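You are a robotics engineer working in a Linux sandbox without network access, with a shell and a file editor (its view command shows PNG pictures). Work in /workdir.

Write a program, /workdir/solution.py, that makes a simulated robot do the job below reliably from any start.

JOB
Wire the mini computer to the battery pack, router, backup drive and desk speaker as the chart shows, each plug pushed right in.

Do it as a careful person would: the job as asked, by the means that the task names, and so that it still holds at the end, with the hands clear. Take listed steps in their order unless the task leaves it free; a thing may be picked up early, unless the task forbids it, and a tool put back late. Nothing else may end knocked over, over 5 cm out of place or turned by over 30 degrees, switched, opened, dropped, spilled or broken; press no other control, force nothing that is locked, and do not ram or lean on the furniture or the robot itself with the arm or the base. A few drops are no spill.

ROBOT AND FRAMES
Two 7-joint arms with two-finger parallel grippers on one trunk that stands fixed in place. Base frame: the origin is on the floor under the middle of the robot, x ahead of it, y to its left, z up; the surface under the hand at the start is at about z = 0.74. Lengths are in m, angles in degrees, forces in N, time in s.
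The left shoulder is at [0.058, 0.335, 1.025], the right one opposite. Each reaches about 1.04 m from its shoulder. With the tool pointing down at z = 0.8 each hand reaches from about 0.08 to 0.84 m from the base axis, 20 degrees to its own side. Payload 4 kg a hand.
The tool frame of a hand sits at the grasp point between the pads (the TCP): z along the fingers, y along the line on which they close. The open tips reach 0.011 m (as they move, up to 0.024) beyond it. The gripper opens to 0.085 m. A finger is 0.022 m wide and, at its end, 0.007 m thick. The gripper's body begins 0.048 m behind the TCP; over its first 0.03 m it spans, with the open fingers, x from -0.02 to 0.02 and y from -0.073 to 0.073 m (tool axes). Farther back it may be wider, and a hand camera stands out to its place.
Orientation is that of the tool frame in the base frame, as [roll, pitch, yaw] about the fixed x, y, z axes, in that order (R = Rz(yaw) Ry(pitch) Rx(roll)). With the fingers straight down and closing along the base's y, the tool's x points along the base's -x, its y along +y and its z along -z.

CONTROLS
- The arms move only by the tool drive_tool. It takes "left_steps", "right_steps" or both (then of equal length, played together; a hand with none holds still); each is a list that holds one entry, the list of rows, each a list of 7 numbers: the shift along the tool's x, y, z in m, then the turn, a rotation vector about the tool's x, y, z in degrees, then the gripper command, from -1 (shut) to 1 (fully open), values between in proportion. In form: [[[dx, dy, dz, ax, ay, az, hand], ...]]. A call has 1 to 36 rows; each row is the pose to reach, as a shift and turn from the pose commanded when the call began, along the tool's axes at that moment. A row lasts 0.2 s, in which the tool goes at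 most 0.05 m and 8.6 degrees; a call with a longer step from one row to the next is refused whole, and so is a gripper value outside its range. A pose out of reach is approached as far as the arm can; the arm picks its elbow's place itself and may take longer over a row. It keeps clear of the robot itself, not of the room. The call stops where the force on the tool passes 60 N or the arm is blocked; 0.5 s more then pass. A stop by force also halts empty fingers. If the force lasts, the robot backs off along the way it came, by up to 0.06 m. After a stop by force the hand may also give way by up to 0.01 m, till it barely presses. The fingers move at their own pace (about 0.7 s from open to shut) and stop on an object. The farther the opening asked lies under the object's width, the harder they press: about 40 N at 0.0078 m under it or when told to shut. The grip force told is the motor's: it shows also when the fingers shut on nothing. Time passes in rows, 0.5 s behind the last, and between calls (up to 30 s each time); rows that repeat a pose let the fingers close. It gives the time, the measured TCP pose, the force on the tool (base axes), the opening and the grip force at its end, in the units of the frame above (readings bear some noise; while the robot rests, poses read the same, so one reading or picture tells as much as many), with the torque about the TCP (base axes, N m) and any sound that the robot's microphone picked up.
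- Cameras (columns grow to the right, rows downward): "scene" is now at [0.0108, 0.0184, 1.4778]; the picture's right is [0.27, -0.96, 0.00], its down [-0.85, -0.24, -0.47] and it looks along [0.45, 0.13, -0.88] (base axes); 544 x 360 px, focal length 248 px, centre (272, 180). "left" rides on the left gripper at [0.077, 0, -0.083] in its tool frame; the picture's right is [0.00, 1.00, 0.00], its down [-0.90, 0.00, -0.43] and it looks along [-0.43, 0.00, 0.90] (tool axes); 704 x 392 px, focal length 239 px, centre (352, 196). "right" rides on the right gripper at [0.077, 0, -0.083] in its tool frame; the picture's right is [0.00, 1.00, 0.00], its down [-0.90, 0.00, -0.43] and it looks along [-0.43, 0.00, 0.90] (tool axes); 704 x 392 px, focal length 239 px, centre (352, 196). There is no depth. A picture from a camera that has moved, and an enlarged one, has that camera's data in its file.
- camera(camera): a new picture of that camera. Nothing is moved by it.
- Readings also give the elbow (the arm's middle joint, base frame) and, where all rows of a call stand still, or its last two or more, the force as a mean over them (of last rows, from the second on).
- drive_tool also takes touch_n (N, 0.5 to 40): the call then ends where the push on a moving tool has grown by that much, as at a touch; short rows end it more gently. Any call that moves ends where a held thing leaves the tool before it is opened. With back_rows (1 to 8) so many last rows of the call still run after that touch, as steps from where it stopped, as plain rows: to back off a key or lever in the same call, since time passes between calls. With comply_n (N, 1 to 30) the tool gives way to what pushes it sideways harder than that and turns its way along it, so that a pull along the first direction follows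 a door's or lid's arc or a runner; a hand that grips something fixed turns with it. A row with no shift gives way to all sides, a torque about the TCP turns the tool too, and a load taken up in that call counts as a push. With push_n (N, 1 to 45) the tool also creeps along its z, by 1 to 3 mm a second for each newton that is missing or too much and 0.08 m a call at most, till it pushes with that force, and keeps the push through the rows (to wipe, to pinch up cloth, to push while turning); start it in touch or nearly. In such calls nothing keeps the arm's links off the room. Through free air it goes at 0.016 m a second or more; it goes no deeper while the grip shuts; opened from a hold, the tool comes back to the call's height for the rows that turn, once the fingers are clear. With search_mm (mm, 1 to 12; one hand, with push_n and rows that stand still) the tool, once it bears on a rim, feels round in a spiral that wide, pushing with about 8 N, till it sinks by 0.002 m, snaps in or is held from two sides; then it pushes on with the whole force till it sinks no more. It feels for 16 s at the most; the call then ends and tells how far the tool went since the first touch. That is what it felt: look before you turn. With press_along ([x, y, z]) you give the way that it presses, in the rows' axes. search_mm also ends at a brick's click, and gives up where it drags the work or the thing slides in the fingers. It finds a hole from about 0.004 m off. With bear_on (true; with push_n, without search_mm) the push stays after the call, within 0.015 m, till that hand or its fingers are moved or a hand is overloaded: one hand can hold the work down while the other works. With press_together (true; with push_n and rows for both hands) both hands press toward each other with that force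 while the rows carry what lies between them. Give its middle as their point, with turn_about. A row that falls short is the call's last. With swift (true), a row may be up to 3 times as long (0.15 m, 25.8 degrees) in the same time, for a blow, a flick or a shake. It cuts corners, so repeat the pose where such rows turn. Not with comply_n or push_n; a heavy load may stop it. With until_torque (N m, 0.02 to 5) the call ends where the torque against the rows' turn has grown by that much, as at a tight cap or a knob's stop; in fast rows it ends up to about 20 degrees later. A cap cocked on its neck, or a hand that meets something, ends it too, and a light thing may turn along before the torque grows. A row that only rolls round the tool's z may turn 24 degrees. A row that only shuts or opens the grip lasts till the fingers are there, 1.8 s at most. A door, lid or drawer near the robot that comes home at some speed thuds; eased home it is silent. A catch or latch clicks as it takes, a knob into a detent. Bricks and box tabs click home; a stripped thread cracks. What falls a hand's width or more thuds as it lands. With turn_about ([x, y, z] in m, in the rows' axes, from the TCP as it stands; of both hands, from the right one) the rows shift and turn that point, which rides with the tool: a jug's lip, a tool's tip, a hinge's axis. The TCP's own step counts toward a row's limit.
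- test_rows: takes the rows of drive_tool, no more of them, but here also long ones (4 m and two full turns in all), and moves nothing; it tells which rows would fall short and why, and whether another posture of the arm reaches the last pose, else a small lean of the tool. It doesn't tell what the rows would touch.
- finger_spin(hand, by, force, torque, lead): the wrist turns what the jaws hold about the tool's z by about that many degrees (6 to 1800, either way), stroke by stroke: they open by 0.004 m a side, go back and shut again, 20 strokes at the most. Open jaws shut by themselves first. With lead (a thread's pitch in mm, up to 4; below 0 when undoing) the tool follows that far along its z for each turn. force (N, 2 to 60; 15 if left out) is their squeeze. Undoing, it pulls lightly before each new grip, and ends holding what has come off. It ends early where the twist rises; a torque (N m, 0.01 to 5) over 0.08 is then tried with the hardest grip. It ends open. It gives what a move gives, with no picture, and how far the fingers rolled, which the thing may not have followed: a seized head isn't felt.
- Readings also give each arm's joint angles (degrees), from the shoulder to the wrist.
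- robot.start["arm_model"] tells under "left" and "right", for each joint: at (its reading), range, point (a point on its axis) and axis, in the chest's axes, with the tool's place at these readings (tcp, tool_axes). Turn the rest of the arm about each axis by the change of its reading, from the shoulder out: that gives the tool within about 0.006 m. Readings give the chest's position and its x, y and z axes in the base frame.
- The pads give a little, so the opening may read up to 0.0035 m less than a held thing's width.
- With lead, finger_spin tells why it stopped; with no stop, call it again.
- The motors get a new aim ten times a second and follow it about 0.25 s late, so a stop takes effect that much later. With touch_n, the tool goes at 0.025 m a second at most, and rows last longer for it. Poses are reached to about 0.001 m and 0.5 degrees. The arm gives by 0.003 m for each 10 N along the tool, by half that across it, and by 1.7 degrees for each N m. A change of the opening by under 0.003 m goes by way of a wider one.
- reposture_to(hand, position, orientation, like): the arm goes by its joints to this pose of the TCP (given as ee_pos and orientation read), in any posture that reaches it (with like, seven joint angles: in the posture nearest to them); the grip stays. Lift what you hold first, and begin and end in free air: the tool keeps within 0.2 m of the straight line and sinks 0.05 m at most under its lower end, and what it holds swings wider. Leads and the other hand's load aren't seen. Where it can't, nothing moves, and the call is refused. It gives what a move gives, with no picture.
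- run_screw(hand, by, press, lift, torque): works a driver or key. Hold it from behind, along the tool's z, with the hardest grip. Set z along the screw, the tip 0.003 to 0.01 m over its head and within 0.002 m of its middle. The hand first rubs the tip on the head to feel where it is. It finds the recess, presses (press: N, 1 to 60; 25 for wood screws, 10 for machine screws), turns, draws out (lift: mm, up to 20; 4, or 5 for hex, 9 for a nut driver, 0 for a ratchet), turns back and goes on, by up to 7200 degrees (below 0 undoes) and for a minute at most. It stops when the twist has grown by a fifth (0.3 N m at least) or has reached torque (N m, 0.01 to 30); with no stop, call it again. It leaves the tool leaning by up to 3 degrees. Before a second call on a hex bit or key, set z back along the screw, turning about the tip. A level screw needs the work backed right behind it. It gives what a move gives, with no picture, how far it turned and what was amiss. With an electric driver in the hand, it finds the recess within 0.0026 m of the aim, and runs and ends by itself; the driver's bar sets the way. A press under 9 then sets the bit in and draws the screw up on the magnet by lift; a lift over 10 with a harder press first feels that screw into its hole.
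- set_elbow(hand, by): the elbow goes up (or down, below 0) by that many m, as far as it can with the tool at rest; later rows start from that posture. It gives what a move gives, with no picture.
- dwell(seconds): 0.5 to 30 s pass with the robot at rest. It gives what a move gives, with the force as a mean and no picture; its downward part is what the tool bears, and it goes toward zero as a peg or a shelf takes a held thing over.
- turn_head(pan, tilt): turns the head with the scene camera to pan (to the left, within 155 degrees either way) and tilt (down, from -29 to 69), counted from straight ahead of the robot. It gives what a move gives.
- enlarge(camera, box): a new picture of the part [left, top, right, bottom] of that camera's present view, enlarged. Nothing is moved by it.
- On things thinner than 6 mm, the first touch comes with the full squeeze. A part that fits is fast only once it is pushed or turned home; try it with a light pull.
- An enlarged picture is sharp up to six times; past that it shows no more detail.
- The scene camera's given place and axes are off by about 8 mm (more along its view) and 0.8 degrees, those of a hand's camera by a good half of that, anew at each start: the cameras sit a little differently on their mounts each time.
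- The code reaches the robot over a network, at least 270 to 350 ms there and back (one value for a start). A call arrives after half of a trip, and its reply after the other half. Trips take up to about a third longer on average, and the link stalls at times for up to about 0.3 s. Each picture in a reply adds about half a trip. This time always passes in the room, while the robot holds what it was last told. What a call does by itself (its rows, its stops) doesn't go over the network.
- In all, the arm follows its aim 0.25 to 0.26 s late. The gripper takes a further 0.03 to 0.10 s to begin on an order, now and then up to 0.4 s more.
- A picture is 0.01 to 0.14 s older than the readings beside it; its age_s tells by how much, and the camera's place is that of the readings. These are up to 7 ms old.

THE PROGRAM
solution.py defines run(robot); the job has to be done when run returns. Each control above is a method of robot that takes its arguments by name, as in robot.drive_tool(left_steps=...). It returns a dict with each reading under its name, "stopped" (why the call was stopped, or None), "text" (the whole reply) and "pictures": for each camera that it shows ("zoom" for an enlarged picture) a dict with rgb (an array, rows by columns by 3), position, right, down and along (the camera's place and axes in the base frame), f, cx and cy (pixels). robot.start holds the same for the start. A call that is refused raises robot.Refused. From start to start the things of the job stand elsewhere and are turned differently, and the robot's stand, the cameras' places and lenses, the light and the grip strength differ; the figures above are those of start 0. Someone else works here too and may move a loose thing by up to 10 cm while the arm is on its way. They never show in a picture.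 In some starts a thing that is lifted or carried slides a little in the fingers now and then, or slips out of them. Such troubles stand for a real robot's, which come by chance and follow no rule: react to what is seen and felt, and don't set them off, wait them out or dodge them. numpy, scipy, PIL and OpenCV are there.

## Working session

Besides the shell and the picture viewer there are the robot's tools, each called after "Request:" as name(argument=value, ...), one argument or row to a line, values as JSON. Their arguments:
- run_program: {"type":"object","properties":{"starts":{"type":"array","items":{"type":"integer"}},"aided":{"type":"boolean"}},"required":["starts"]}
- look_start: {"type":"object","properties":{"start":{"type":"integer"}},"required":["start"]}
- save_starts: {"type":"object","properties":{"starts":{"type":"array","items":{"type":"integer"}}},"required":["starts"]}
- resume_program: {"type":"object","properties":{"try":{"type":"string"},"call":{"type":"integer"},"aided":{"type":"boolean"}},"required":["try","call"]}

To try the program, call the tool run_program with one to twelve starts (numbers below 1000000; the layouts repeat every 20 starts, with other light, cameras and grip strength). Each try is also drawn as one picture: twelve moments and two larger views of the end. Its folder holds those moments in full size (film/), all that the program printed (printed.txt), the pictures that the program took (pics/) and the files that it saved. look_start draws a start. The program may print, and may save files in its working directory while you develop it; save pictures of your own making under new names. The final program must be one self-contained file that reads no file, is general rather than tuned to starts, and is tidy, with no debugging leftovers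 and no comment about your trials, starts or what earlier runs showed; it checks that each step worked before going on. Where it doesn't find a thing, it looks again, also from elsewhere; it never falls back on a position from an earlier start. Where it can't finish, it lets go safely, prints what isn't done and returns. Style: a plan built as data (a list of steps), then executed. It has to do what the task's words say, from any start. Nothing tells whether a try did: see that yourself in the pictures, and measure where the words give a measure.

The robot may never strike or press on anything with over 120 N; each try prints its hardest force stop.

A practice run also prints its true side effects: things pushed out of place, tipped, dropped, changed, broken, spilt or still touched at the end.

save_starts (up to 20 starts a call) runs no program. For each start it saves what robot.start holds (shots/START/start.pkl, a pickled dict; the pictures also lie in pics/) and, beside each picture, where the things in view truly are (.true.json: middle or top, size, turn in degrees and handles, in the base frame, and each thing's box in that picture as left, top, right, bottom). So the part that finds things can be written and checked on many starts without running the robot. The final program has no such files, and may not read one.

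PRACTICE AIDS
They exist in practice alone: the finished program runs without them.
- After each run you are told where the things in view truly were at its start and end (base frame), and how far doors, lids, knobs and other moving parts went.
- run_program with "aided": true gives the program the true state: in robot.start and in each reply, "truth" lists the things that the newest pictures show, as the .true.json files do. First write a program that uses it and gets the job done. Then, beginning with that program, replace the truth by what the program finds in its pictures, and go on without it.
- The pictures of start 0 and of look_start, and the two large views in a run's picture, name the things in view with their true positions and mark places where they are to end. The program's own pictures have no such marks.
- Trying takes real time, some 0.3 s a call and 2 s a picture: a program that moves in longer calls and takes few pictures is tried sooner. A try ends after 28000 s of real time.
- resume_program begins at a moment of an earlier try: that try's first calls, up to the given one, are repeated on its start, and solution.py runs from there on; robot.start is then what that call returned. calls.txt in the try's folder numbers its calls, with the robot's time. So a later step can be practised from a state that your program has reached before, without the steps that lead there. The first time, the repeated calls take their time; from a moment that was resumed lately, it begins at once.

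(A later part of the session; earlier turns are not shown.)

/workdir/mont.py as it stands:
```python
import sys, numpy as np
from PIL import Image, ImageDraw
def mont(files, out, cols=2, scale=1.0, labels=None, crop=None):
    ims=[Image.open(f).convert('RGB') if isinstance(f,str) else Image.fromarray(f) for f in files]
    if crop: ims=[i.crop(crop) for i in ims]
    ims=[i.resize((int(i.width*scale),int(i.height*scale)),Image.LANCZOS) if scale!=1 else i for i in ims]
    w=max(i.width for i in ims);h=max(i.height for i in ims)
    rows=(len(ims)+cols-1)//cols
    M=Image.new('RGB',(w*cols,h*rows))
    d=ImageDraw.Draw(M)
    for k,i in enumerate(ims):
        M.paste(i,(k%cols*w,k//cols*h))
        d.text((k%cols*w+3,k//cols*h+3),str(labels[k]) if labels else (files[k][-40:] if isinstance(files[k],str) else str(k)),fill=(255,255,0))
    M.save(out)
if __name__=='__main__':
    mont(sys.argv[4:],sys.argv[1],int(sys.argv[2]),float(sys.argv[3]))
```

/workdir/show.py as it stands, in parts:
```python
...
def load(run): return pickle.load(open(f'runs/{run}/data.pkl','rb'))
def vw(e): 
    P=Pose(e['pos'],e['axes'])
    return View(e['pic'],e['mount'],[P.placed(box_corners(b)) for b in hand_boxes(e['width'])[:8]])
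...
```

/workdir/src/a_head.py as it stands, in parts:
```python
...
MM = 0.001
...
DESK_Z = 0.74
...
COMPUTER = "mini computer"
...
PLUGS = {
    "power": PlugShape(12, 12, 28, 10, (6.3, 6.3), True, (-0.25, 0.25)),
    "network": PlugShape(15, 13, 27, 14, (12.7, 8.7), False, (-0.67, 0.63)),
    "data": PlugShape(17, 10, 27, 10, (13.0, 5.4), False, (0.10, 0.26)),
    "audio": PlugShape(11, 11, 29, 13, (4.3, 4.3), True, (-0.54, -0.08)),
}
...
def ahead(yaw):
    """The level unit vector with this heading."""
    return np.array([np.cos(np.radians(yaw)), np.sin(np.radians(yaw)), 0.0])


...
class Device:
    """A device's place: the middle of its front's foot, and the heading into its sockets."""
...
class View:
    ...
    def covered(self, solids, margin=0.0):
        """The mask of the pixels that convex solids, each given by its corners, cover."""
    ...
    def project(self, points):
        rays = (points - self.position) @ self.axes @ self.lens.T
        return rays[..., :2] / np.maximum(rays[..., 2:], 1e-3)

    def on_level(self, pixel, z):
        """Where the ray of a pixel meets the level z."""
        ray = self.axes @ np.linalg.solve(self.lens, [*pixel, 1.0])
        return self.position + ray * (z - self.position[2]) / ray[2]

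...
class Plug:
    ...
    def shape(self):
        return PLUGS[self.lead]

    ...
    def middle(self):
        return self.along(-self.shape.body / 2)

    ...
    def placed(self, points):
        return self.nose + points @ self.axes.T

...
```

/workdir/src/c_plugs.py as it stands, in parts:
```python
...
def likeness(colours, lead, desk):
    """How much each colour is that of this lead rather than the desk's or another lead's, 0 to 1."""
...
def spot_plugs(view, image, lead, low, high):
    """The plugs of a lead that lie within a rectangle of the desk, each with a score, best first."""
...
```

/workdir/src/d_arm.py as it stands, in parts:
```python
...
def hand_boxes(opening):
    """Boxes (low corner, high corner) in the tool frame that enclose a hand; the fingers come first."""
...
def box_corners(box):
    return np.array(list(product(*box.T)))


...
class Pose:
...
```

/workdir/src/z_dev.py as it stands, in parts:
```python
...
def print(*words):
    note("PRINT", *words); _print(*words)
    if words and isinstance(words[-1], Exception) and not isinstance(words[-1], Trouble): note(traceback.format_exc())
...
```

```bash
cd /workdir && cat src/z_dev.py; cat t18.py; cat t19.py; cat brief.py; ls /tmp/ov_* 2>/dev/null | head -50; ls runs | tail -20
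```

```text
# ---- development logging (not part of the final program)
import pickle, traceback
np.set_printoptions(precision=1, suppress=True, linewidth=220)
LOG = {"pics": [], "truth": [], "clock": 0, "lines": [], "calls": [], "n": 0}
class Spy:
    def __init__(self, robot):
        self._r = robot; self.start = robot.start; self.Refused = robot.Refused; self.n = 0
    def __getattr__(self, name):
        def call(**kw):
            r = getattr(self._r, name)(**kw); self.n += 1; LOG["n"] = self.n
            LOG["clock"] = r.get("clock", LOG["clock"])
            if r.get("truth"): LOG["truth"] = r["truth"]
            extra = [l for l in r["text"].split("\n") if l.startswith("heard") and "snap" not in l or ("stopped" in l and "as much as was asked" not in l) or "out of reach" in l]
            if extra: note("!!", *extra)
            LOG["calls"].append(dict(n=self.n, name=name, kw=kw, by=[f.name for f in traceback.extract_stack()[-9:-1] if f.name != "wrapped"], reply={k: v for k, v in r.items() if k not in ("pictures", "truth")}))
            return r
        return call
_view_of = Arm.view_of
def view_of(self, picture):
    v = _view_of(self, picture)
    LOG["pics"].append(dict(side=self.side, pic=picture, mount=self.mount.copy(), pos=self.pose.position, axes=self.pose.axes, width=self.width,
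                            truth=LOG["truth"], notes=[], devices={k: (d.x, d.y, d.yaw) for k, d in JOB[0].devices.items()}, seated=set(JOB[0].seated),
                            desk=JOB[0].desk_colour.get(self.side), plugs=[], call=LOG["n"], caller=traceback.extract_stack()[-3].name))
    return v
Arm.view_of = view_of
def fmt(w):
    if isinstance(w, Device): return "(%.1f %.1f %.1f)" % (w.x * 1e3, w.y * 1e3, w.yaw)
    if isinstance(w, (float, np.floating)): return "%.3g" % w
    return str(w).replace("np.float64", "").replace("np.float32", "").replace("array", "")
def note(*words, plug=None):
    text = " ".join(fmt(w) for w in words)
    if plug is not None:
        T = [t for t in LOG["truth"] if t["name"] == plug.lead + " plug"]
        s = plug.shape; c = plug.along((s.tip - s.body - s.sleeve) / 2)
        text += " at %s yaw %.1f pitch %.1f" % (plug.middle * 1e3, plug.yaw, plug.pitch)
        if T:
            t = min(T, key=lambda t: np.linalg.norm(t["centre"] - c))
            text += " TRUE-est %s yaw %.1f tilt %d" % ((t["centre"] - c) @ plug.axes * 1e3, wrap(t["yaw"] + 90 - plug.yaw), t["tilt"])
        if LOG["pics"]: LOG["pics"][-1]["plugs"].append((plug.lead, plug.nose, plug.axes))
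    if LOG["pics"]: LOG["pics"][-1]["notes"].append(text)
    LOG["lines"].append("[%d %.0fs p%d] %s" % (LOG["n"], LOG["clock"], len(LOG["pics"]) - 1, text))
JOB = []
def hook(owner, name, after=None, before=None):
    get = owner.__getitem__ if isinstance(owner, dict) else lambda n: getattr(owner, n)
    old = get(name)
    def wrapped(*a, **k):
        if before: before(*a)
        r = old(*a, **k)
        if after: after(r, *a)
        return r
    owner.__setitem__(name, wrapped) if isinstance(owner, dict) else setattr(owner, name, wrapped)
def caller(): return traceback.extract_stack()[-4].name
G = globals()
hook(Job, "__init__", before=lambda job, robot: JOB.append(job))
hook(G, "spot_devices", lambda r, *a: note("survey", *r.values()))
hook(G, "solve_mount", lambda r, s, c: note("calibrated", len(s), r[2], r[0] * 1e3, r[1]))
hook(G, "refine_device", lambda r, v, d, step, *a: step == 0.5 and note("located", d.name, r[0], r[1]))
hook(G, "spot_plugs", lambda r, v, i, lead, *a: note("spotted", lead, [(round(float(s), 2), (p.middle[:2] * 1e3).round(), round(p.yaw)) for s, p in r]))
def fitted(r, view, image, plug, slack, *a):
    if a:
        d = r[0].seen_from(plug.nose, plug.axes)
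        note("inhand" if slack[0] == 4 else "seatfit", "share %.2f dx %.1f dpitch %.1f" % (r[1], d.middle[0] * 1e3 + plug.shape.body / 2, d.pitch), plug=r[0])
hook(G, "fit_plug", fitted)
hook(Job, "aim_at_socket", lambda r, job, view, end: note("aim", r, (job.socket(end) - LOG["was"]) * 1e3), lambda job, view, end: LOG.update(was=job.socket(end)))
hook(Job, "examine", lambda r, job, arm, end: note("EXAMINE", *end, r, plug=job.seat(end) if r else None))
def true_gap(r, job, arm, end):
    D = [t for t in LOG["truth"] if t["name"] == end[0]]
    if r and D:
        c = np.array(D[0]["centre"]) - 0.06 * ahead(D[0]["yaw"] + 90)
        seat = seated_plug(Device(end[0], c[0], c[1], D[0]["yaw"] + 90), end[1]); s = seat.shape
        c = seat.along((s.tip - s.body - s.sleeve) / 2)
        t = min((t for t in LOG["truth"] if t["name"] == seat.lead + " plug"), key=lambda t: np.linalg.norm(t["centre"] - c))
        note("TRUEGAP", *end, (t["centre"] - c) @ seat.axes * 1e3, round(wrap(t["yaw"] + 90 - seat.yaw)), t["tilt"] - 90)
hook(Job, "examine", true_gap)
hook(Job, "look_down", lambda r, *a: note("down spare %.1f" % (r.spare_to_lift(r.plug) * 1e3), plug=r.plug))
hook(Job, "can_take", lambda r, *a: r or note("can't take"))
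hook(Surroundings, "better_place", lambda r, s, hold, *a: note("SLIDE by", hold.width * 1e3, "HIGH" if hold.height else "", "back %.0f" % np.linalg.norm((hold.point - s.plug.nose) * 1e3), "spare %.1f" % (s.spare(hold) * 1e3), "shift", (r.middle - s.plug.middle) * 1e3, "to spare %.1f" % (s.spare_to_lift(r) * 1e3)))
hook(Job, "plug_near", lambda r, job, arm, view, plug, within: within < 0.02 and note("close", plug=r))
hook(G, "fit_tilt", lambda r, v, i, level: r is not level and note("TILTED", plug=r))
hook(Job, "close_on", lambda r, job, arm, grasp, hold: note("gripped", arm.width * 1e3, (arm.pose.position - grasp.position) * 1e3))
def pushing(job, arm, mouth, frame): LOG["push"] = (len(LOG["calls"]), arm.force, arm.pose.position)
def pushed(r, job, arm, mouth, frame):
    k, zero, p0 = LOG["push"]; s = arm.side
    rows = [((np.array(c["reply"][s + "_ee_pos"]) - mouth.position) @ frame * 1e3, (np.array(c["reply"].get(s + "_mean force", c["reply"][s + "_force"])) - zero) @ frame) for c in LOG["calls"][k:]]
    note("PUSH", r, "n=%d" % len(rows), "F=%.0f" % max([-f[0] for _, f in rows] + [0]), (p0 - mouth.position) @ frame * 1e3, *("%s%.0f" % (o, -f[0]) for o, f in rows))
hook(Job, "push", pushed, pushing)
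hook(Job, "reseat", before=lambda *a: note("RESEAT"))
_run = run
_print = print
def print(*words):
    note("PRINT", *words); _print(*words)
    if words and isinstance(words[-1], Exception) and not isinstance(words[-1], Trouble): note(traceback.format_exc())
def run(robot):
    try:
        _run(Spy(robot))
    finally:
        open("log.txt", "w").write("\n".join(LOG["lines"]) + "\n")
        pickle.dump(LOG["pics"], open("data.pkl", "wb"))
        pickle.dump(LOG["calls"], open("calls.pkl", "wb"))
from show import *
import glob,re,pickle
# cache of overview pictures (first per lead) with truth
out=[]
for f in sorted(glob.glob('runs/01[3-7]*/data.pkl')):
    run=f.split('/')[1]
    for k,e in enumerate(load(run)[:100]):
        n=[x for x in e['notes'] if x.startswith('spotted')]
        if e['caller'] in('choose','pair_up') and n:
            lead=n[0].split()[1]
            c=[(float(a),np.array([float(x),float(y)])/1e3) for a,x,y in re.findall(r'\((0\.\d+|1\.0), \(\[\s*(-?\d+)\.,\s*(-?\d+)\.\]',n[0])]
            T=[t for t in e['truth'] if t['name']==lead+' plug' and t['centre'][2]<0.76]
            good=[max([s for s,p in c if np.linalg.norm(p-t['centre'][:2])<0.012],default=0) for t in T]
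            bad=max([s for s,p in c if all(np.linalg.norm(p-t['centre'][:2])>0.012 for t in T)],default=0)
            out.append((run,k,lead,good,bad))
            if lead=='power': pickle.dump(e,open(f'/tmp/ov_{run}_{k}.pkl','wb'))
for l in PLUGS:
    g=np.array(sum([o[3] for o in out if o[2]==l],[])); b=np.array([o[4] for o in out if o[2]==l])
    print(l,len(g),'true',np.percentile(g,[0,2,10,25,50]).round(2),'false',np.percentile(b,[50,90,98,100]).round(2))
print([(o[0],o[1],o[2],o[3]) for o in out if o[3] and min(o[3])<0.72])
from show import *
import glob
ims=[];lab=[]
for f in sorted(glob.glob('/tmp/ov_*.pkl')):
    e=pickle.load(open(f,'rb')); k=int(f.split('_')[-1][:-4])
    if k!=14: continue
    v=vw(e); T=[t for t in e['truth'] if t['name']=='power plug']
    vals=[]
    for t in T:
        p=lying_plug('power',np.array(t['centre']),t['yaw']+90)
        px=v.project(p.along(np.arange(-24,-3,2.))).round().astype(int)
        c=(v.colours[px[:,1],px[:,0]]-e['desk']); vals.append(np.median(c,0))
    like=likeness(np.array(vals)+e['desk'],'power',e['desk'])
    print(f[8:-4],np.round(vals,2).tolist(),like.round(2),e['desk'].round(2))
    if 'start46' in f and '017' not in f:
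        c=v.project(np.mean([t['centre'] for t in T],0)).astype(int); sl=np.s_[max(c[1]-60,0):c[1]+40,c[0]-70:c[0]+70]
        ims+=[v.rgb[sl].copy(),np.repeat((255*likeness(v.colours,'power',e['desk'])[sl])[...,None],3,2).astype(np.uint8)]; lab+=[f[8:-4]]*2
ims=[cv2.resize(i,(420,300),interpolation=cv2.INTER_NEAREST) for i in ims]
mont(ims,'v/s.png',4,0.9,lab)
for r,k in(('014_start20',59),('014_start20',67)): print([n[:200] for n in load(r)[k]['notes'] if n.startswith('spot')],[t['centre'] for t in load(r)[k]['truth'] if t['name']=='audio plug'])
import sys,re,glob,numpy as np
"""brief.py RUNPREFIX... : one line per start with stats + notable events"""
num=lambda s:[float(x) for x in re.findall(r'-?\d+\.?\d*',s)]
for d in sys.argv[1:]:
  for f in sorted(glob.glob(f'runs/{d}*/log.txt'), key=lambda s:(s[:9],int(re.search(r'start(\d+)',s).group(1)))):
    L=[re.match(r'\[(\d+) (\d+)s p(\S+)\] (.*)',l) for l in open(f)]; L=[m.groups() for m in L if m]
    T=[l[3] for l in L]
    loc=[float(re.search(r' (0\.\d+) \(',t).group(1)) for t in T if t.startswith('located') and re.search(r' (0\.\d+) \(',t)]
    ih=np.array([num(t)[:3] for t in T if t.startswith('inhand')]).reshape(-1,3)
    cal=[' '.join(t.split()[1:3]) for t in T if t.startswith('calib')]
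    ey=[num(t.split('TRUE-est')[1])[1] for t in T if t.startswith('close') and 'TRUE' in t]
    seat=[]
    for i,t in enumerate(T):
        if t.startswith('EXAMINE') and ' True' in t:
            fits=[num(x)[:2] for x in T[i-2:i]]; fits[1][1]-=8; seat.append(max(fits))
    seat=np.array(seat).reshape(-1,2)
    print('==',f[5:-8],L[-1][1]+'s',L[-1][0],'calls cal',cal,'loc>=%.2f'%min(loc,default=0),
          'inhand sh>=%.2f dx<=%.1f dp<=%.1f'%(ih[:,0].min(initial=1),np.abs(ih[:,1]).max(initial=0),np.abs(ih[:,2]).max(initial=0)),
          'seat sh>=%.2f dx %.1f..%.1f'%(seat[:,0].min(initial=1),seat[:,1].min(initial=9),seat[:,1].max(initial=-9)), 'ey %.1f'%np.mean(ey) if ey else '','slides',sum(t.startswith('SLIDE') for t in T))
    g=np.array([num(t.split('[')[1]) for t in T if t.startswith('TRUEGAP')][-8:]).reshape(-1,5)
    if len(g): print('   true last8: along %.1f..%.1f side<=%.1f yaw<=%d tilt<=%d'%(g[:,0].min(),g[:,0].max(),np.abs(g[:,1:3]).max(),np.abs(g[:,3]).max(),np.abs(g[:,4]).max()),T[-1][6:12])
    for n,c,p,t in L:
        if t.startswith(('PUSH False','!!','RESEAT','TILTED','TEST',"can't",'Traceback')) or 'HIGH' in t or t.startswith('PRINT') and 'Done' not in t or t.startswith('PUSH') and float(re.search(r'F=(\d+)',t).group(1))>16:
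            print('   c%s p%s %s'%(n,p,t[:170]))
/tmp/ov_013_start0_14.pkl
/tmp/ov_013_start0_20.pkl
/tmp/ov_013_start10_14.pkl
/tmp/ov_013_start10_20.pkl
/tmp/ov_013_start13_14.pkl
/tmp/ov_013_start13_20.pkl
/tmp/ov_013_start17_14.pkl
/tmp/ov_013_start17_20.pkl
/tmp/ov_013_start19_14.pkl
/tmp/ov_013_start19_20.pkl
/tmp/ov_013_start5_14.pkl
/tmp/ov_013_start5_20.pkl
/tmp/ov_014_start20_14.pkl
/tmp/ov_014_start20_20.pkl
/tmp/ov_014_start21_14.pkl
/tmp/ov_014_start21_20.pkl
/tmp/ov_014_start22_14.pkl
/tmp/ov_014_start22_20.pkl
/tmp/ov_014_start23_14.pkl
/tmp/ov_014_start23_20.pkl
/tmp/ov_014_start24_14.pkl
/tmp/ov_014_start24_21.pkl
/tmp/ov_014_start26_14.pkl
/tmp/ov_014_start26_20.pkl
/tmp/ov_014_start27_14.pkl
/tmp/ov_014_start27_20.pkl
/tmp/ov_014_start28_14.pkl
/tmp/ov_014_start28_20.pkl
/tmp/ov_014_start29_14.pkl
/tmp/ov_014_start29_20.pkl
/tmp/ov_014_start30_14.pkl
/tmp/ov_014_start30_20.pkl
/tmp/ov_015_start25_14.pkl
/tmp/ov_015_start25_20.pkl
/tmp/ov_015_start31_14.pkl
/tmp/ov_015_start31_20.pkl
/tmp/ov_015_start32_14.pkl
/tmp/ov_015_start32_20.pkl
/tmp/ov_015_start33_14.pkl
/tmp/ov_015_start33_20.pkl
/tmp/ov_015_start34_14.pkl
/tmp/ov_015_start34_20.pkl
/tmp/ov_015_start35_14.pkl
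/tmp/ov_015_start35_20.pkl
/tmp/ov_015_start36_14.pkl
/tmp/ov_015_start36_20.pkl
/tmp/ov_015_start37_14.pkl
/tmp/ov_015_start37_20.pkl
/tmp/ov_015_start38_14.pkl
/tmp/ov_015_start38_20.pkl
015_start25
015_start31
015_start32
015_start33
015_start34
015_start35
015_start36
015_start37
015_start38
015_start39
015_start46
015_start48
016_start26
016_start46
016_start66
016_start86
017_start26
017_start46
017_start52
017_start86
```

```bash
cd /workdir && cat show.py | head -40; cat > t20.py <<'E'
from show import *
import glob,core,sys
def images(v,e,fn):
    devs=[Device(k,*p) for k,p in e['devices'].items()]
    fingers=[Pose(e['pos'],e['axes']).placed(box_corners(b)) for b in hand_boxes(e['width'])[:8]]
    shown=~v.covered([*fingers,*(d.corners for d in devs)],3*MM)
    return fn(v,e['desk'])*shown
def chroma(colours,lead,desk):
    colours=colours-desk; own=np.array(PLUGS[lead].colour); result=np.ones(colours.shape[:-1])
    for other in [(0.0,0.0)]+[s.colour for n,s in PLUGS.items() if n!=lead]:
        way=own-other; share=(colours[...,:2]-other)@way/(way@way); result=np.minimum(result,2*share-0.5)
    return result
def mk(top,w):
    def f(v,desk):
        return np.clip(np.minimum(chroma(v.colours,'power',desk),(top-(v.colours[...,2]-desk[2]))/w),0,1).astype(np.float32)
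    return f
def opened(v,desk):
    b=cv2.morphologyEx(v.colours[...,2],cv2.MORPH_OPEN,np.ones((5,5)))-desk[2]
    return np.clip(np.minimum(chroma(v.colours,'power',desk),(0.05-b)/0.25),0,1).astype(np.float32)
variants={'now':mk(0.05,0.25),'0.2':mk(0.2,0.25),'0.35':mk(0.35,0.25),'none':mk(9,0.25),'open':opened}
def one(f):
    e=pickle.load(open(f,'rb')); v=vw(e)
    T=[t for t in e['truth'] if t['name']=='power plug' and t['centre'][2]<0.76]
    x=e['devices'][COMPUTER][0]; y=e['pos'][1]
    res={}
    for n,fn in variants.items():
        c=spot_plugs(v,images(v,e,fn),'power',np.array([x-0.37,y-0.34]),np.array([x+0.03,y+0.34]))
        S=[t for t in e['truth'] if t['name']=='power plug' and t['centre'][2]>0.76]
        seated=[v.on_level(v.project(np.array(t['centre'])-d*ahead(t['yaw']+90)),DESK_Z+5*MM) for t in S for d in np.arange(-0.016,0.05,0.008)]
        c=[(s,p) for s,p in c if all(np.linalg.norm(p.middle-q)>0.012 for q in seated)]
        good=[max([s for s,p in c if np.linalg.norm(p.middle[:2]-t['centre'][:2])<0.012],default=0) for t in T]
        bad=max([s for s,p in c if all(np.linalg.norm(p.middle[:2]-t['centre'][:2])>0.012 for t in T)],default=0)
        res[n]=(good,bad)
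    return f,res
if __name__=='__main__':
    from multiprocessing import Pool
    R=Pool(6).map(one,sorted(glob.glob('/tmp/ov_*.pkl')))
    for n in variants:
        g=np.array(sum([r[n][0] for f,r in R],[])); b=np.array([r[n][1] for f,r in R])
        print(n,len(g),'true',np.percentile(g,[0,2,10,25,50]).round(2),'false',np.percentile(b,[50,90,98,100]).round(2))
    for f,r in R:
        if any(min(r[n][0],default=1)<0.7 or r[n][1]>0.55 for n in variants): print(f[8:-4],*[(n,np.round(r[n][0],2).tolist(),round(float(r[n][1]),2)) for n in variants])
E
nproc; time OMP_NUM_THREADS=1 python3 t20.py
```

```text
import sys,pickle,numpy as np,cv2
from core import *
from mont import mont
def load(run): return pickle.load(open(f'runs/{run}/data.pkl','rb'))
def vw(e): 
    P=Pose(e['pos'],e['axes'])
    return View(e['pic'],e['mount'],[P.placed(box_corners(b)) for b in hand_boxes(e['width'])[:8]])
def over(e,plugs=None,col=(255,255,0)):
    v=vw(e); im=np.ascontiguousarray(v.rgb.copy())
    for p in (plugs if plugs is not None else [Plug(*q) for q in e['plugs']]):
        for c in plug_solids(p.lead)[:2]:
            h=cv2.convexHull(v.project(p.placed(c)).round().astype(np.int32)); cv2.polylines(im,[h],True,col,1)
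    return im
if __name__=='__main__':
    ims=[];lab=[]
    for a in sys.argv[3:]:
        run,ks=a.split(':'); D=load(run)
        for k in ks.split(','): ims.append(over(D[int(k)])); lab.append(f"{run} p{k} {D[int(k)]['caller']}")
    mont(ims,'v/s.png',int(sys.argv[1]),float(sys.argv[2]),lab)
2
now 123 true [0.48 0.48 0.64 0.84 0.88] false [0.41 0.54 0.59 0.62]
0.2 123 true [0.51 0.53 0.71 0.82 0.87] false [0.42 0.56 0.59 0.6 ]
0.35 123 true [0.63 0.68 0.73 0.81 0.86] false [0.49 0.58 0.66 0.76]
none 123 true [0.62 0.64 0.68 0.73 0.82] false [0.57 0.65 0.72 0.77]
open 123 true [0.61 0.63 0.69 0.76 0.84] false [0.4  0.54 0.59 0.6 ]
013_start0_14 ('now', [0.7200000286102295, 0.7900000214576721], 0.0) ('0.2', [0.7099999785423279, 0.7799999713897705], 0.0) ('0.35', [0.699999988079071, 0.7799999713897705], 0.4) ('none', [0.6600000262260437, 0.6299999952316284], 0.55) ('open', [0.6700000166893005, 0.6299999952316284], 0.0)
013_start0_20 ('now', [0.8399999737739563], 0.0) ('0.2', [0.8199999928474426], 0.23) ('0.35', [0.8100000023841858], 0.23) ('none', [0.699999988079071], 0.55) ('open', [0.699999988079071], 0.0)
013_start10_14 ('now', [0.949999988079071, 0.8999999761581421], 0.43) ('0.2', [0.9399999976158142, 0.8999999761581421], 0.32) ('0.35', [0.9100000262260437, 0.7699999809265137], 0.44) ('none', [0.8999999761581421, 0.7699999809265137], 0.56) ('open', [0.8999999761581421, 0.7699999809265137], 0.43)
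013_start10_20 ('now', [0.8799999952316284], 0.36) ('0.2', [0.8600000143051147], 0.37) ('0.35', [0.8100000023841858], 0.44) ('none', [0.8100000023841858], 0.56) ('open', [0.8100000023841858], 0.37)
013_start13_14 ('now', [0.9200000166893005, 0.9300000071525574], 0.43) ('0.2', [0.9100000262260437, 0.9300000071525574], 0.29) ('0.35', [0.8999999761581421, 0.9200000166893005], 0.54) ('none', [0.7400000095367432, 0.8999999761581421], 0.57) ('open', [0.7400000095367432, 0.8999999761581421], 0.42)
013_start13_20 ('now', [0.8999999761581421], 0.37) ('0.2', [0.8999999761581421], 0.48) ('0.35', [0.8799999952316284], 0.48) ('none', [0.8700000047683716], 0.58) ('open', [0.8700000047683716], 0.37)
013_start17_14 ('now', [0.8500000238418579, 0.9200000166893005], 0.43) ('0.2', [0.9300000071525574, 0.8899999856948853], 0.43) ('0.35', [0.9200000166893005, 0.8500000238418579], 0.43) ('none', [0.9100000262260437, 0.8399999737739563], 0.6) ('open', [0.9300000071525574, 0.8399999737739563], 0.43)
013_start17_20 ('now', [0.9300000071525574], 0.32) ('0.2', [0.9200000166893005], 0.36) ('0.35', [0.8899999856948853], 0.37) ('none', [0.8799999952316284], 0.59) ('open', [0.8899999856948853], 0.32)
013_start19_14 ('now', [0.8399999737739563, 0.8600000143051147], 0.0) ('0.2', [0.7599999904632568, 0.8399999737739563], 0.0) ('0.35', [0.7599999904632568, 0.8299999833106995], 0.52) ('none', [0.7599999904632568, 0.7300000190734863], 0.57) ('open', [0.7599999904632568, 0.8399999737739563], 0.0)
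013_start19_20 ('now', [0.8500000238418579], 0.34) ('0.2', [0.6700000166893005], 0.47) ('0.35', [0.6800000071525574], 0.57) ('none', [0.6800000071525574], 0.55) ('open', [0.6800000071525574], 0.37)
013_start5_20 ('now', [0.9100000262260437], 0.42) ('0.2', [0.8999999761581421], 0.42) ('0.35', [0.8899999856948853], 0.42) ('none', [0.8799999952316284], 0.61) ('open', [0.8799999952316284], 0.42)
014_start20_14 ('now', [0.8299999833106995, 0.8700000047683716], 0.38) ('0.2', [0.8199999928474426, 0.8700000047683716], 0.35) ('0.35', [0.800000011920929, 0.8600000143051147], 0.35) ('none', [0.7099999785423279, 0.6399999856948853], 0.55) ('open', [0.7099999785423279, 0.6399999856948853], 0.38)
014_start20_20 ('now', [0.9100000262260437], 0.45) ('0.2', [0.8999999761581421], 0.32) ('0.35', [0.8899999856948853], 0.32) ('none', [0.8600000143051147], 0.57) ('open', [0.8600000143051147], 0.4)
014_start21_14 ('now', [0.8700000047683716, 0.8899999856948853], 0.46) ('0.2', [0.8500000238418579, 0.8799999952316284], 0.41) ('0.35', [0.7400000095367432, 0.8700000047683716], 0.34) ('none', [0.7200000286102295, 0.8700000047683716], 0.68) ('open', [0.7200000286102295, 0.8700000047683716], 0.46)
014_start21_20 ('now', [0.9300000071525574], 0.48) ('0.2', [0.9100000262260437], 0.5) ('0.35', [0.8999999761581421], 0.49) ('none', [0.8700000047683716], 0.68) ('open', [0.8700000047683716], 0.48)
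014_start22_14 ('now', [0.9100000262260437, 0.9100000262260437], 0.37) ('0.2', [0.8899999856948853, 0.9100000262260437], 0.42) ('0.35', [0.8799999952316284, 0.8799999952316284], 0.41) ('none', [0.8799999952316284, 0.8399999737739563], 0.63) ('open', [0.8799999952316284, 0.8700000047683716], 0.37)
014_start22_20 ('now', [0.8500000238418579], 0.38) ('0.2', [0.8399999737739563], 0.4) ('0.35', [0.8399999737739563], 0.39) ('none', [0.7699999809265137], 0.6) ('open', [0.7699999809265137], 0.38)
014_start23_14 ('now', [0.8399999737739563, 0.8500000238418579], 0.0) ('0.2', [0.7099999785423279, 0.7300000190734863], 0.42) ('0.35', [0.699999988079071, 0.7300000190734863], 0.58) ('none', [0.699999988079071, 0.7300000190734863], 0.5) ('open', [0.699999988079071, 0.7300000190734863], 0.0)
014_start23_20 ('now', [0.8399999737739563], 0.0) ('0.2', [0.7799999713897705], 0.52) ('0.35', [0.7699999809265137], 0.55) ('none', [0.7699999809265137], 0.5) ('open', [0.7699999809265137], 0.0)
014_start24_14 ('now', [0.8999999761581421, 0.9100000262260437], 0.44) ('0.2', [0.8899999856948853, 0.8999999761581421], 0.5) ('0.35', [0.8899999856948853, 0.8999999761581421], 0.55) ('none', [0.6899999976158142, 0.8999999761581421], 0.5) ('open', [0.6899999976158142, 0.8999999761581421], 0.44)
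014_start24_21 ('now', [0.9100000262260437], 0.41) ('0.2', [0.8999999761581421], 0.55) ('0.35', [0.8899999856948853], 0.55) ('none', [0.8799999952316284], 0.55) ('open', [0.8799999952316284], 0.41)
014_start26_14 ('now', [0.8899999856948853, 0.8700000047683716], 0.55) ('0.2', [0.8799999952316284, 0.8600000143051147], 0.56) ('0.35', [0.8700000047683716, 0.8399999737739563], 0.55) ('none', [0.8700000047683716, 0.8199999928474426], 0.65) ('open', [0.8700000047683716, 0.8100000023841858], 0.56)
014_start26_20 ('now', [0.8100000023841858], 0.45) ('0.2', [0.8100000023841858], 0.43) ('0.35', [0.7099999785423279], 0.44) ('none', [0.7300000190734863], 0.57) ('open', [0.7900000214576721], 0.46)
014_start27_20 ('now', [0.7900000214576721], 0.0) ('0.2', [0.7799999713897705], 0.0) ('0.35', [0.6800000071525574], 0.51) ('none', [0.6800000071525574], 0.55) ('open', [0.6800000071525574], 0.0)
014_start28_14 ('now', [0.8700000047683716, 0.8899999856948853], 0.4) ('0.2', [0.8799999952316284, 0.8899999856948853], 0.4) ('0.35', [0.8600000143051147, 0.8899999856948853], 0.4) ('none', [0.75, 0.75], 0.59) ('open', [0.75, 0.8600000143051147], 0.4)
014_start28_20 ('now', [0.9200000166893005], 0.38) ('0.2', [0.8999999761581421], 0.34) ('0.35', [0.7900000214576721], 0.34) ('none', [0.7900000214576721], 0.58) ('open', [0.7900000214576721], 0.38)
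014_start29_14 ('now', [0.8700000047683716, 0.9100000262260437], 0.0) ('0.2', [0.8600000143051147, 0.9100000262260437], 0.58) ('0.35', [0.8600000143051147, 0.9100000262260437], 0.6) ('none', [0.7400000095367432, 0.7599999904632568], 0.55) ('open', [0.7400000095367432, 0.8700000047683716], 0.0)
014_start30_14 ('now', [0.9300000071525574, 0.9200000166893005], 0.34) ('0.2', [0.9200000166893005, 0.9100000262260437], 0.4) ('0.35', [0.9100000262260437, 0.8999999761581421], 0.42) ('none', [0.8600000143051147, 0.8500000238418579], 0.55) ('open', [0.9100000262260437, 0.8500000238418579], 0.34)
014_start30_20 ('now', [0.8899999856948853], 0.44) ('0.2', [0.8399999737739563], 0.44) ('0.35', [0.8199999928474426], 0.51) ('none', [0.8199999928474426], 0.55) ('open', [0.8199999928474426], 0.44)
015_start25_14 ('now', [0.8799999952316284, 0.9300000071525574], 0.34) ('0.2', [0.8799999952316284, 0.9300000071525574], 0.29) ('0.35', [0.8700000047683716, 0.9200000166893005], 0.51) ('none', [0.8600000143051147, 0.9100000262260437], 0.72) ('open', [0.8600000143051147, 0.9100000262260437], 0.34)
015_start25_20 ('now', [0.8799999952316284], 0.36) ('0.2', [0.8899999856948853], 0.4) ('0.35', [0.8899999856948853], 0.4) ('none', [0.8600000143051147], 0.72) ('open', [0.8600000143051147], 0.36)
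015_start31_14 ('now', [0.8999999761581421, 0.8799999952316284], 0.31) ('0.2', [0.8899999856948853, 0.8799999952316284], 0.44) ('0.35', [0.8600000143051147, 0.8600000143051147], 0.57) ('none', [0.8600000143051147, 0.75], 0.57) ('open', [0.8600000143051147, 0.75], 0.31)
015_start31_20 ('now', [0.9100000262260437], 0.4) ('0.2', [0.8899999856948853], 0.43) ('0.35', [0.8700000047683716], 0.48) ('none', [0.7900000214576721], 0.56) ('open', [0.7900000214576721], 0.4)
015_start32_20 ('now', [0.9100000262260437], 0.36) ('0.2', [0.9100000262260437], 0.35) ('0.35', [0.8899999856948853], 0.46) ('none', [0.8799999952316284], 0.55) ('open', [0.8799999952316284], 0.36)
015_start33_20 ('now', [0.8999999761581421], 0.35) ('0.2', [0.9100000262260437], 0.38) ('0.35', [0.8999999761581421], 0.39) ('none', [0.8700000047683716], 0.55) ('open', [0.9100000262260437], 0.35)
015_start34_14 ('now', [0.8899999856948853, 0.9700000286102295], 0.42) ('0.2', [0.9700000286102295, 0.9599999785423279], 0.44) ('0.35', [0.9599999785423279, 0.9399999976158142], 0.44) ('none', [0.9200000166893005, 0.9200000166893005], 0.63) ('open', [0.9200000166893005, 0.9200000166893005], 0.42)
015_start34_20 ('now', [0.9700000286102295], 0.48) ('0.2', [0.949999988079071], 0.48) ('0.35', [0.9300000071525574], 0.5) ('none', [0.9300000071525574], 0.62) ('open', [0.9300000071525574], 0.48)
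015_start35_14 ('now', [0.8999999761581421, 0.8999999761581421], 0.4) ('0.2', [0.8799999952316284, 0.8799999952316284], 0.41) ('0.35', [0.8700000047683716, 0.7200000286102295], 0.53) ('none', [0.8600000143051147, 0.699999988079071], 0.55) ('open', [0.8600000143051147, 0.699999988079071], 0.4)
015_start35_20 ('now', [0.9200000166893005], 0.33) ('0.2', [0.9100000262260437], 0.37) ('0.35', [0.8999999761581421], 0.36) ('none', [0.8600000143051147], 0.59) ('open', [0.8799999952316284], 0.33)
015_start37_14 ('now', [0.9200000166893005, 0.8700000047683716], 0.44) ('0.2', [0.8999999761581421, 0.8299999833106995], 0.48) ('0.35', [0.8999999761581421, 0.7799999713897705], 0.58) ('none', [0.8999999761581421, 0.7799999713897705], 0.57) ('open', [0.8999999761581421, 0.7799999713897705], 0.44)
015_start37_20 ('now', [0.8899999856948853], 0.37) ('0.2', [0.8700000047683716], 0.37) ('0.35', [0.8700000047683716], 0.43) ('none', [0.8600000143051147], 0.57) ('open', [0.8600000143051147], 0.37)
015_start38_20 ('now', [0.8600000143051147], 0.43) ('0.2', [0.8700000047683716], 0.47) ('0.35', [0.8600000143051147], 0.48) ('none', [0.699999988079071], 0.57) ('open', [0.8100000023841858], 0.43)
015_start39_14 ('now', [0.8899999856948853, 0.8899999856948853], 0.39) ('0.2', [0.8299999833106995, 0.8899999856948853], 0.39) ('0.35', [0.8199999928474426, 0.8700000047683716], 0.51) ('none', [0.8199999928474426, 0.8600000143051147], 0.56) ('open', [0.8199999928474426, 0.8600000143051147], 0.39)
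015_start39_20 ('now', [0.9100000262260437], 0.37) ('0.2', [0.9100000262260437], 0.39) ('0.35', [0.8999999761581421], 0.41) ('none', [0.8899999856948853], 0.56) ('open', [0.8899999856948853], 0.36)
015_start46_14 ('now', [0.5699999928474426, 0.5], 0.45) ('0.2', [0.8399999737739563, 0.699999988079071], 0.56) ('0.35', [0.8500000238418579, 0.7799999713897705], 0.57) ('none', [0.8700000047683716, 0.699999988079071], 0.59) ('open', [0.8500000238418579, 0.8100000023841858], 0.46)
015_start46_15 ('now', [0.5199999809265137, 0.47999998927116394], 0.5) ('0.2', [0.5199999809265137, 0.5099999904632568], 0.58) ('0.35', [0.8199999928474426, 0.7599999904632568], 0.76) ('none', [0.8799999952316284, 0.699999988079071], 0.77) ('open', [0.8100000023841858, 0.699999988079071], 0.48)
015_start46_16 ('now', [0.47999998927116394, 0.6399999856948853], 0.49) ('0.2', [0.6499999761581421, 0.6600000262260437], 0.52) ('0.35', [0.8299999833106995, 0.6700000166893005], 0.52) ('none', [0.8799999952316284, 0.699999988079071], 0.49) ('open', [0.8799999952316284, 0.8199999928474426], 0.5)
015_start46_17 ('now', [0.47999998927116394, 0.5299999713897705], 0.55) ('0.2', [0.6499999761581421, 0.7599999904632568], 0.5) ('0.35', [0.8399999737739563, 0.7300000190734863], 0.5) ('none', [0.8999999761581421, 0.6499999761581421], 0.48) ('open', [0.6100000143051147, 0.6800000071525574], 0.56)
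015_start46_21 ('now', [0.5400000214576721, 0.5199999809265137], 0.44) ('0.2', [0.7900000214576721, 0.75], 0.54) ('0.35', [0.8500000238418579, 0.800000011920929], 0.55) ('none', [0.8799999952316284, 0.6700000166893005], 0.56) ('open', [0.8600000143051147, 0.7599999904632568], 0.4)
015_start46_22 ('now', [0.550000011920929, 0.5099999904632568], 0.54) ('0.2', [0.7099999785423279, 0.5199999809265137], 0.55) ('0.35', [0.8199999928474426, 0.75], 0.69) ('none', [0.8799999952316284, 0.6600000262260437], 0.69) ('open', [0.8399999737739563, 0.6899999976158142], 0.54)
015_start46_23 ('now', [0.47999998927116394, 0.6600000262260437], 0.52) ('0.2', [0.5400000214576721, 0.6499999761581421], 0.51) ('0.35', [0.8299999833106995, 0.6800000071525574], 0.53) ('none', [0.8799999952316284, 0.8199999928474426], 0.51) ('open', [0.8799999952316284, 0.7599999904632568], 0.52)
015_start46_30 ('now', [0.8500000238418579], 0.45) ('0.2', [0.8399999737739563], 0.38) ('0.35', [0.7099999785423279], 0.47) ('none', [0.7400000095367432], 0.41) ('open', [0.699999988079071], 0.45)
015_start48_14 ('now', [0.8999999761581421, 0.8899999856948853], 0.39) ('0.2', [0.8799999952316284, 0.8799999952316284], 0.39) ('0.35', [0.8799999952316284, 0.8600000143051147], 0.39) ('none', [0.8600000143051147, 0.75], 0.58) ('open', [0.8600000143051147, 0.75], 0.43)
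015_start48_20 ('now', [0.9200000166893005], 0.42) ('0.2', [0.9100000262260437], 0.36) ('0.35', [0.8999999761581421], 0.47) ('none', [0.8999999761581421], 0.58) ('open', [0.8999999761581421], 0.42)
016_start26_14 ('now', [0.8999999761581421, 0.8700000047683716], 0.59) ('0.2', [0.8899999856948853, 0.8700000047683716], 0.59) ('0.35', [0.8700000047683716, 0.8700000047683716], 0.59) ('none', [0.8700000047683716, 0.6800000071525574], 0.54) ('open', [0.8700000047683716, 0.6800000071525574], 0.59)
016_start26_20 ('now', [0.8399999737739563], 0.41) ('0.2', [0.8299999833106995], 0.42) ('0.35', [0.8199999928474426], 0.49) ('none', [0.699999988079071], 0.5) ('open', [0.7300000190734863], 0.41)
016_start46_14 ('now', [0.7200000286102295, 0.7599999904632568], 0.55) ('0.2', [0.75, 0.800000011920929], 0.57) ('0.35', [0.8399999737739563, 0.8199999928474426], 0.57) ('none', [0.8700000047683716, 0.6899999976158142], 0.58) ('open', [0.8700000047683716, 0.8399999737739563], 0.56)
016_start46_20 ('now', [0.8199999928474426], 0.34) ('0.2', [0.6100000143051147], 0.44) ('0.35', [0.699999988079071], 0.56) ('none', [0.7200000286102295], 0.59) ('open', [0.6800000071525574], 0.34)
016_start66_14 ('now', [0.8600000143051147, 0.8299999833106995], 0.5) ('0.2', [0.8399999737739563, 0.8199999928474426], 0.5) ('0.35', [0.8500000238418579, 0.7799999713897705], 0.63) ('none', [0.8500000238418579, 0.6200000047683716], 0.64) ('open', [0.8500000238418579, 0.6200000047683716], 0.49)
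016_start66_20 ('now', [0.8100000023841858], 0.34) ('0.2', [0.8100000023841858], 0.34) ('0.35', [0.6299999952316284], 0.54) ('none', [0.6899999976158142], 0.65) ('open', [0.800000011920929], 0.34)
016_start86_14 ('now', [0.8799999952316284, 0.8700000047683716], 0.62) ('0.2', [0.8799999952316284, 0.8600000143051147], 0.6) ('0.35', [0.8700000047683716, 0.8600000143051147], 0.6) ('none', [0.8700000047683716, 0.6499999761581421], 0.65) ('open', [0.8700000047683716, 0.6499999761581421], 0.6)
016_start86_20 ('now', [0.8399999737739563], 0.46) ('0.2', [0.8399999737739563], 0.49) ('0.35', [0.8199999928474426], 0.5) ('none', [0.7200000286102295], 0.63) ('open', [0.8100000023841858], 0.47)
017_start26_14 ('now', [0.8999999761581421, 0.8700000047683716], 0.59) ('0.2', [0.8999999761581421, 0.8600000143051147], 0.59) ('0.35', [0.8899999856948853, 0.8500000238418579], 0.59) ('none', [0.8799999952316284, 0.6600000262260437], 0.65) ('open', [0.8799999952316284, 0.75], 0.59)
017_start26_20 ('now', [0.8299999833106995], 0.41) ('0.2', [0.8299999833106995], 0.4) ('0.35', [0.8199999928474426], 0.41) ('none', [0.699999988079071], 0.6) ('open', [0.800000011920929], 0.4)
017_start26_22 ('now', [0.8500000238418579], 0.47) ('0.2', [0.8799999952316284], 0.4) ('0.35', [0.8799999952316284], 0.42) ('none', [0.8500000238418579], 0.57) ('open', [0.8600000143051147], 0.46)
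017_start46_14 ('now', [0.7799999713897705, 0.7599999904632568], 0.58) ('0.2', [0.7300000190734863, 0.8100000023841858], 0.58) ('0.35', [0.8500000238418579, 0.8199999928474426], 0.58) ('none', [0.8799999952316284, 0.6800000071525574], 0.52) ('open', [0.8799999952316284, 0.8399999737739563], 0.57)
017_start46_20 ('now', [0.8399999737739563], 0.4) ('0.2', [0.8199999928474426], 0.39) ('0.35', [0.699999988079071], 0.56) ('none', [0.699999988079071], 0.6) ('open', [0.699999988079071], 0.4)
017_start46_22 ('now', [0.8999999761581421], 0.38) ('0.2', [0.8999999761581421], 0.39) ('0.35', [0.8899999856948853], 0.54) ('none', [0.8799999952316284], 0.56) ('open', [0.8799999952316284], 0.38)
017_start52_14 ('now', [0.8799999952316284, 0.8899999856948853], 0.0) ('0.2', [0.7799999713897705, 0.8700000047683716], 0.0) ('0.35', [0.7799999713897705, 0.7900000214576721], 0.0) ('none', [0.7799999713897705, 0.7599999904632568], 0.55) ('open', [0.7799999713897705, 0.7599999904632568], 0.0)
017_start52_20 ('now', [0.8799999952316284], 0.0) ('0.2', [0.8600000143051147], 0.0) ('0.35', [0.7799999713897705], 0.42) ('none', [0.7799999713897705], 0.57) ('open', [0.7799999713897705], 0.0)
017_start86_14 ('now', [0.8799999952316284, 0.8399999737739563], 0.56) ('0.2', [0.8799999952316284, 0.8399999737739563], 0.56) ('0.35', [0.8799999952316284, 0.8500000238418579], 0.64) ('none', [0.8500000238418579, 0.8199999928474426], 0.64) ('open', [0.8500000238418579, 0.8199999928474426], 0.56)
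017_start86_20 ('now', [0.8199999928474426], 0.49) ('0.2', [0.8299999833106995], 0.49) ('0.35', [0.8199999928474426], 0.49) ('none', [0.7300000190734863], 0.64) ('open', [0.7699999809265137], 0.49)
017_start86_22 ('now', [0.8700000047683716], 0.4) ('0.2', [0.8799999952316284], 0.45) ('0.35', [0.8799999952316284], 0.46) ('none', [0.8500000238418579], 0.65) ('open', [0.8500000238418579], 0.4)
real	2m56.242s
user	5m44.373s
sys	0m1.047s
```

```bash
cd /workdir && cat > t21.py <<'E'
from t20 import *
import t20
def closed(k):
    def f(v,desk):
        dark=likeness(v.colours,'power',desk)
        return np.minimum(np.clip(chroma(v.colours,'power',desk),0,1).astype(np.float32),cv2.morphologyEx(dark,cv2.MORPH_CLOSE,cv2.getStructuringElement(cv2.MORPH_ELLIPSE,(k,k))))
    return f
t20.variants.clear(); t20.variants.update({'now':mk(0.05,0.25),'c5':closed(5),'c7':closed(7),'c11':closed(11)})
if __name__=='__main__':
    from multiprocessing import Pool
    F=sorted(glob.glob('/tmp/ov_*.pkl')); F=[f for i,f in enumerate(F) if 'start46' in f or i%4==0]
    R=Pool(2).map(one,F)
    for n in variants:
        g=np.array(sum([r[n][0] for f,r in R],[])); b=np.array([r[n][1] for f,r in R])
        print(n,len(g),'true',np.percentile(g,[0,2,10,25,50]).round(2),'false',np.percentile(b,[50,90,98,100]).round(2))
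    for f,r in R:
        if any(min(r[n][0],default=1)<0.7 or r[n][1]>0.6 for n in variants): print(f[8:-4],*["%s %s|%.2f"%(n,' '.join('%.2f'%x for x in r[n][0]),r[n][1]) for n in variants],sep='   ')
    ims=[];lab=[]
    for f in ('015_start46_15','015_start46_17','015_start46_22'):
        e=pickle.load(open(f'/tmp/ov_{f}.pkl','rb')); v=vw(e); T=[t for t in e['truth'] if t['name']=='power plug']
        c=v.project(np.mean([t['centre'] for t in T],0)).astype(int); sl=np.s_[max(c[1]-45,0):c[1]+35,c[0]-55:c[0]+55]
        ims+=[v.rgb[sl].copy()]+[np.repeat((255*fn(v,e['desk'])[sl])[...,None],3,2).astype(np.uint8) for n,fn in variants.items() if n!='c5']; lab+=[f,'now','c7','c11']
    mont([cv2.resize(i,(385,280),interpolation=cv2.INTER_NEAREST) for i in ims],'v/s.png',4,0.9,lab)
E
time OMP_NUM_THREADS=1 python3 t21.py
```

```text
now 56 true [0.48 0.48 0.51 0.7  0.86] false [0.43 0.55 0.6  0.62]
c5 56 true [0.57 0.58 0.69 0.8  0.86] false [0.43 0.56 0.59 0.61]
c7 56 true [0.56 0.57 0.67 0.77 0.86] false [0.43 0.55 0.59 0.61]
c11 56 true [0.59 0.64 0.69 0.77 0.86] false [0.43 0.56 0.58 0.61]
013_start0_14   now 0.72 0.79|0.00   c5 0.69 0.78|0.00   c7 0.69 0.77|0.00   c11 0.69 0.75|0.00
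015_start46_14   now 0.57 0.50|0.45   c5 0.77 0.74|0.45   c7 0.77 0.76|0.51   c11 0.78 0.76|0.51
015_start46_15   now 0.52 0.48|0.50   c5 0.69 0.64|0.47   c7 0.70 0.66|0.47   c11 0.73 0.67|0.48
015_start46_16   now 0.48 0.64|0.49   c5 0.87 0.83|0.49   c7 0.87 0.83|0.50   c11 0.88 0.84|0.50
015_start46_17   now 0.48 0.53|0.55   c5 0.57 0.58|0.56   c7 0.64 0.56|0.55   c11 0.63 0.59|0.56
015_start46_21   now 0.54 0.52|0.44   c5 0.73 0.74|0.42   c7 0.73 0.73|0.42   c11 0.76 0.73|0.40
015_start46_22   now 0.55 0.51|0.54   c5 0.68 0.66|0.54   c7 0.68 0.66|0.52   c11 0.72 0.68|0.52
015_start46_23   now 0.48 0.66|0.52   c5 0.86 0.77|0.53   c7 0.87 0.77|0.51   c11 0.88 0.78|0.52
015_start46_30   now 0.85|0.45   c5 0.84|0.45   c7 0.66|0.45   c11 0.70|0.44
016_start46_20   now 0.82|0.34   c5 0.80|0.34   c7 0.56|0.34   c11 0.69|0.34
016_start86_14   now 0.88 0.87|0.62   c5 0.87 0.86|0.61   c7 0.87 0.85|0.61   c11 0.87 0.85|0.61
017_start46_20   now 0.84|0.40   c5 0.82|0.40   c7 0.69|0.40   c11 0.70|0.40
real	0m42.582s
user	1m21.060s
sys	0m0.563s
```

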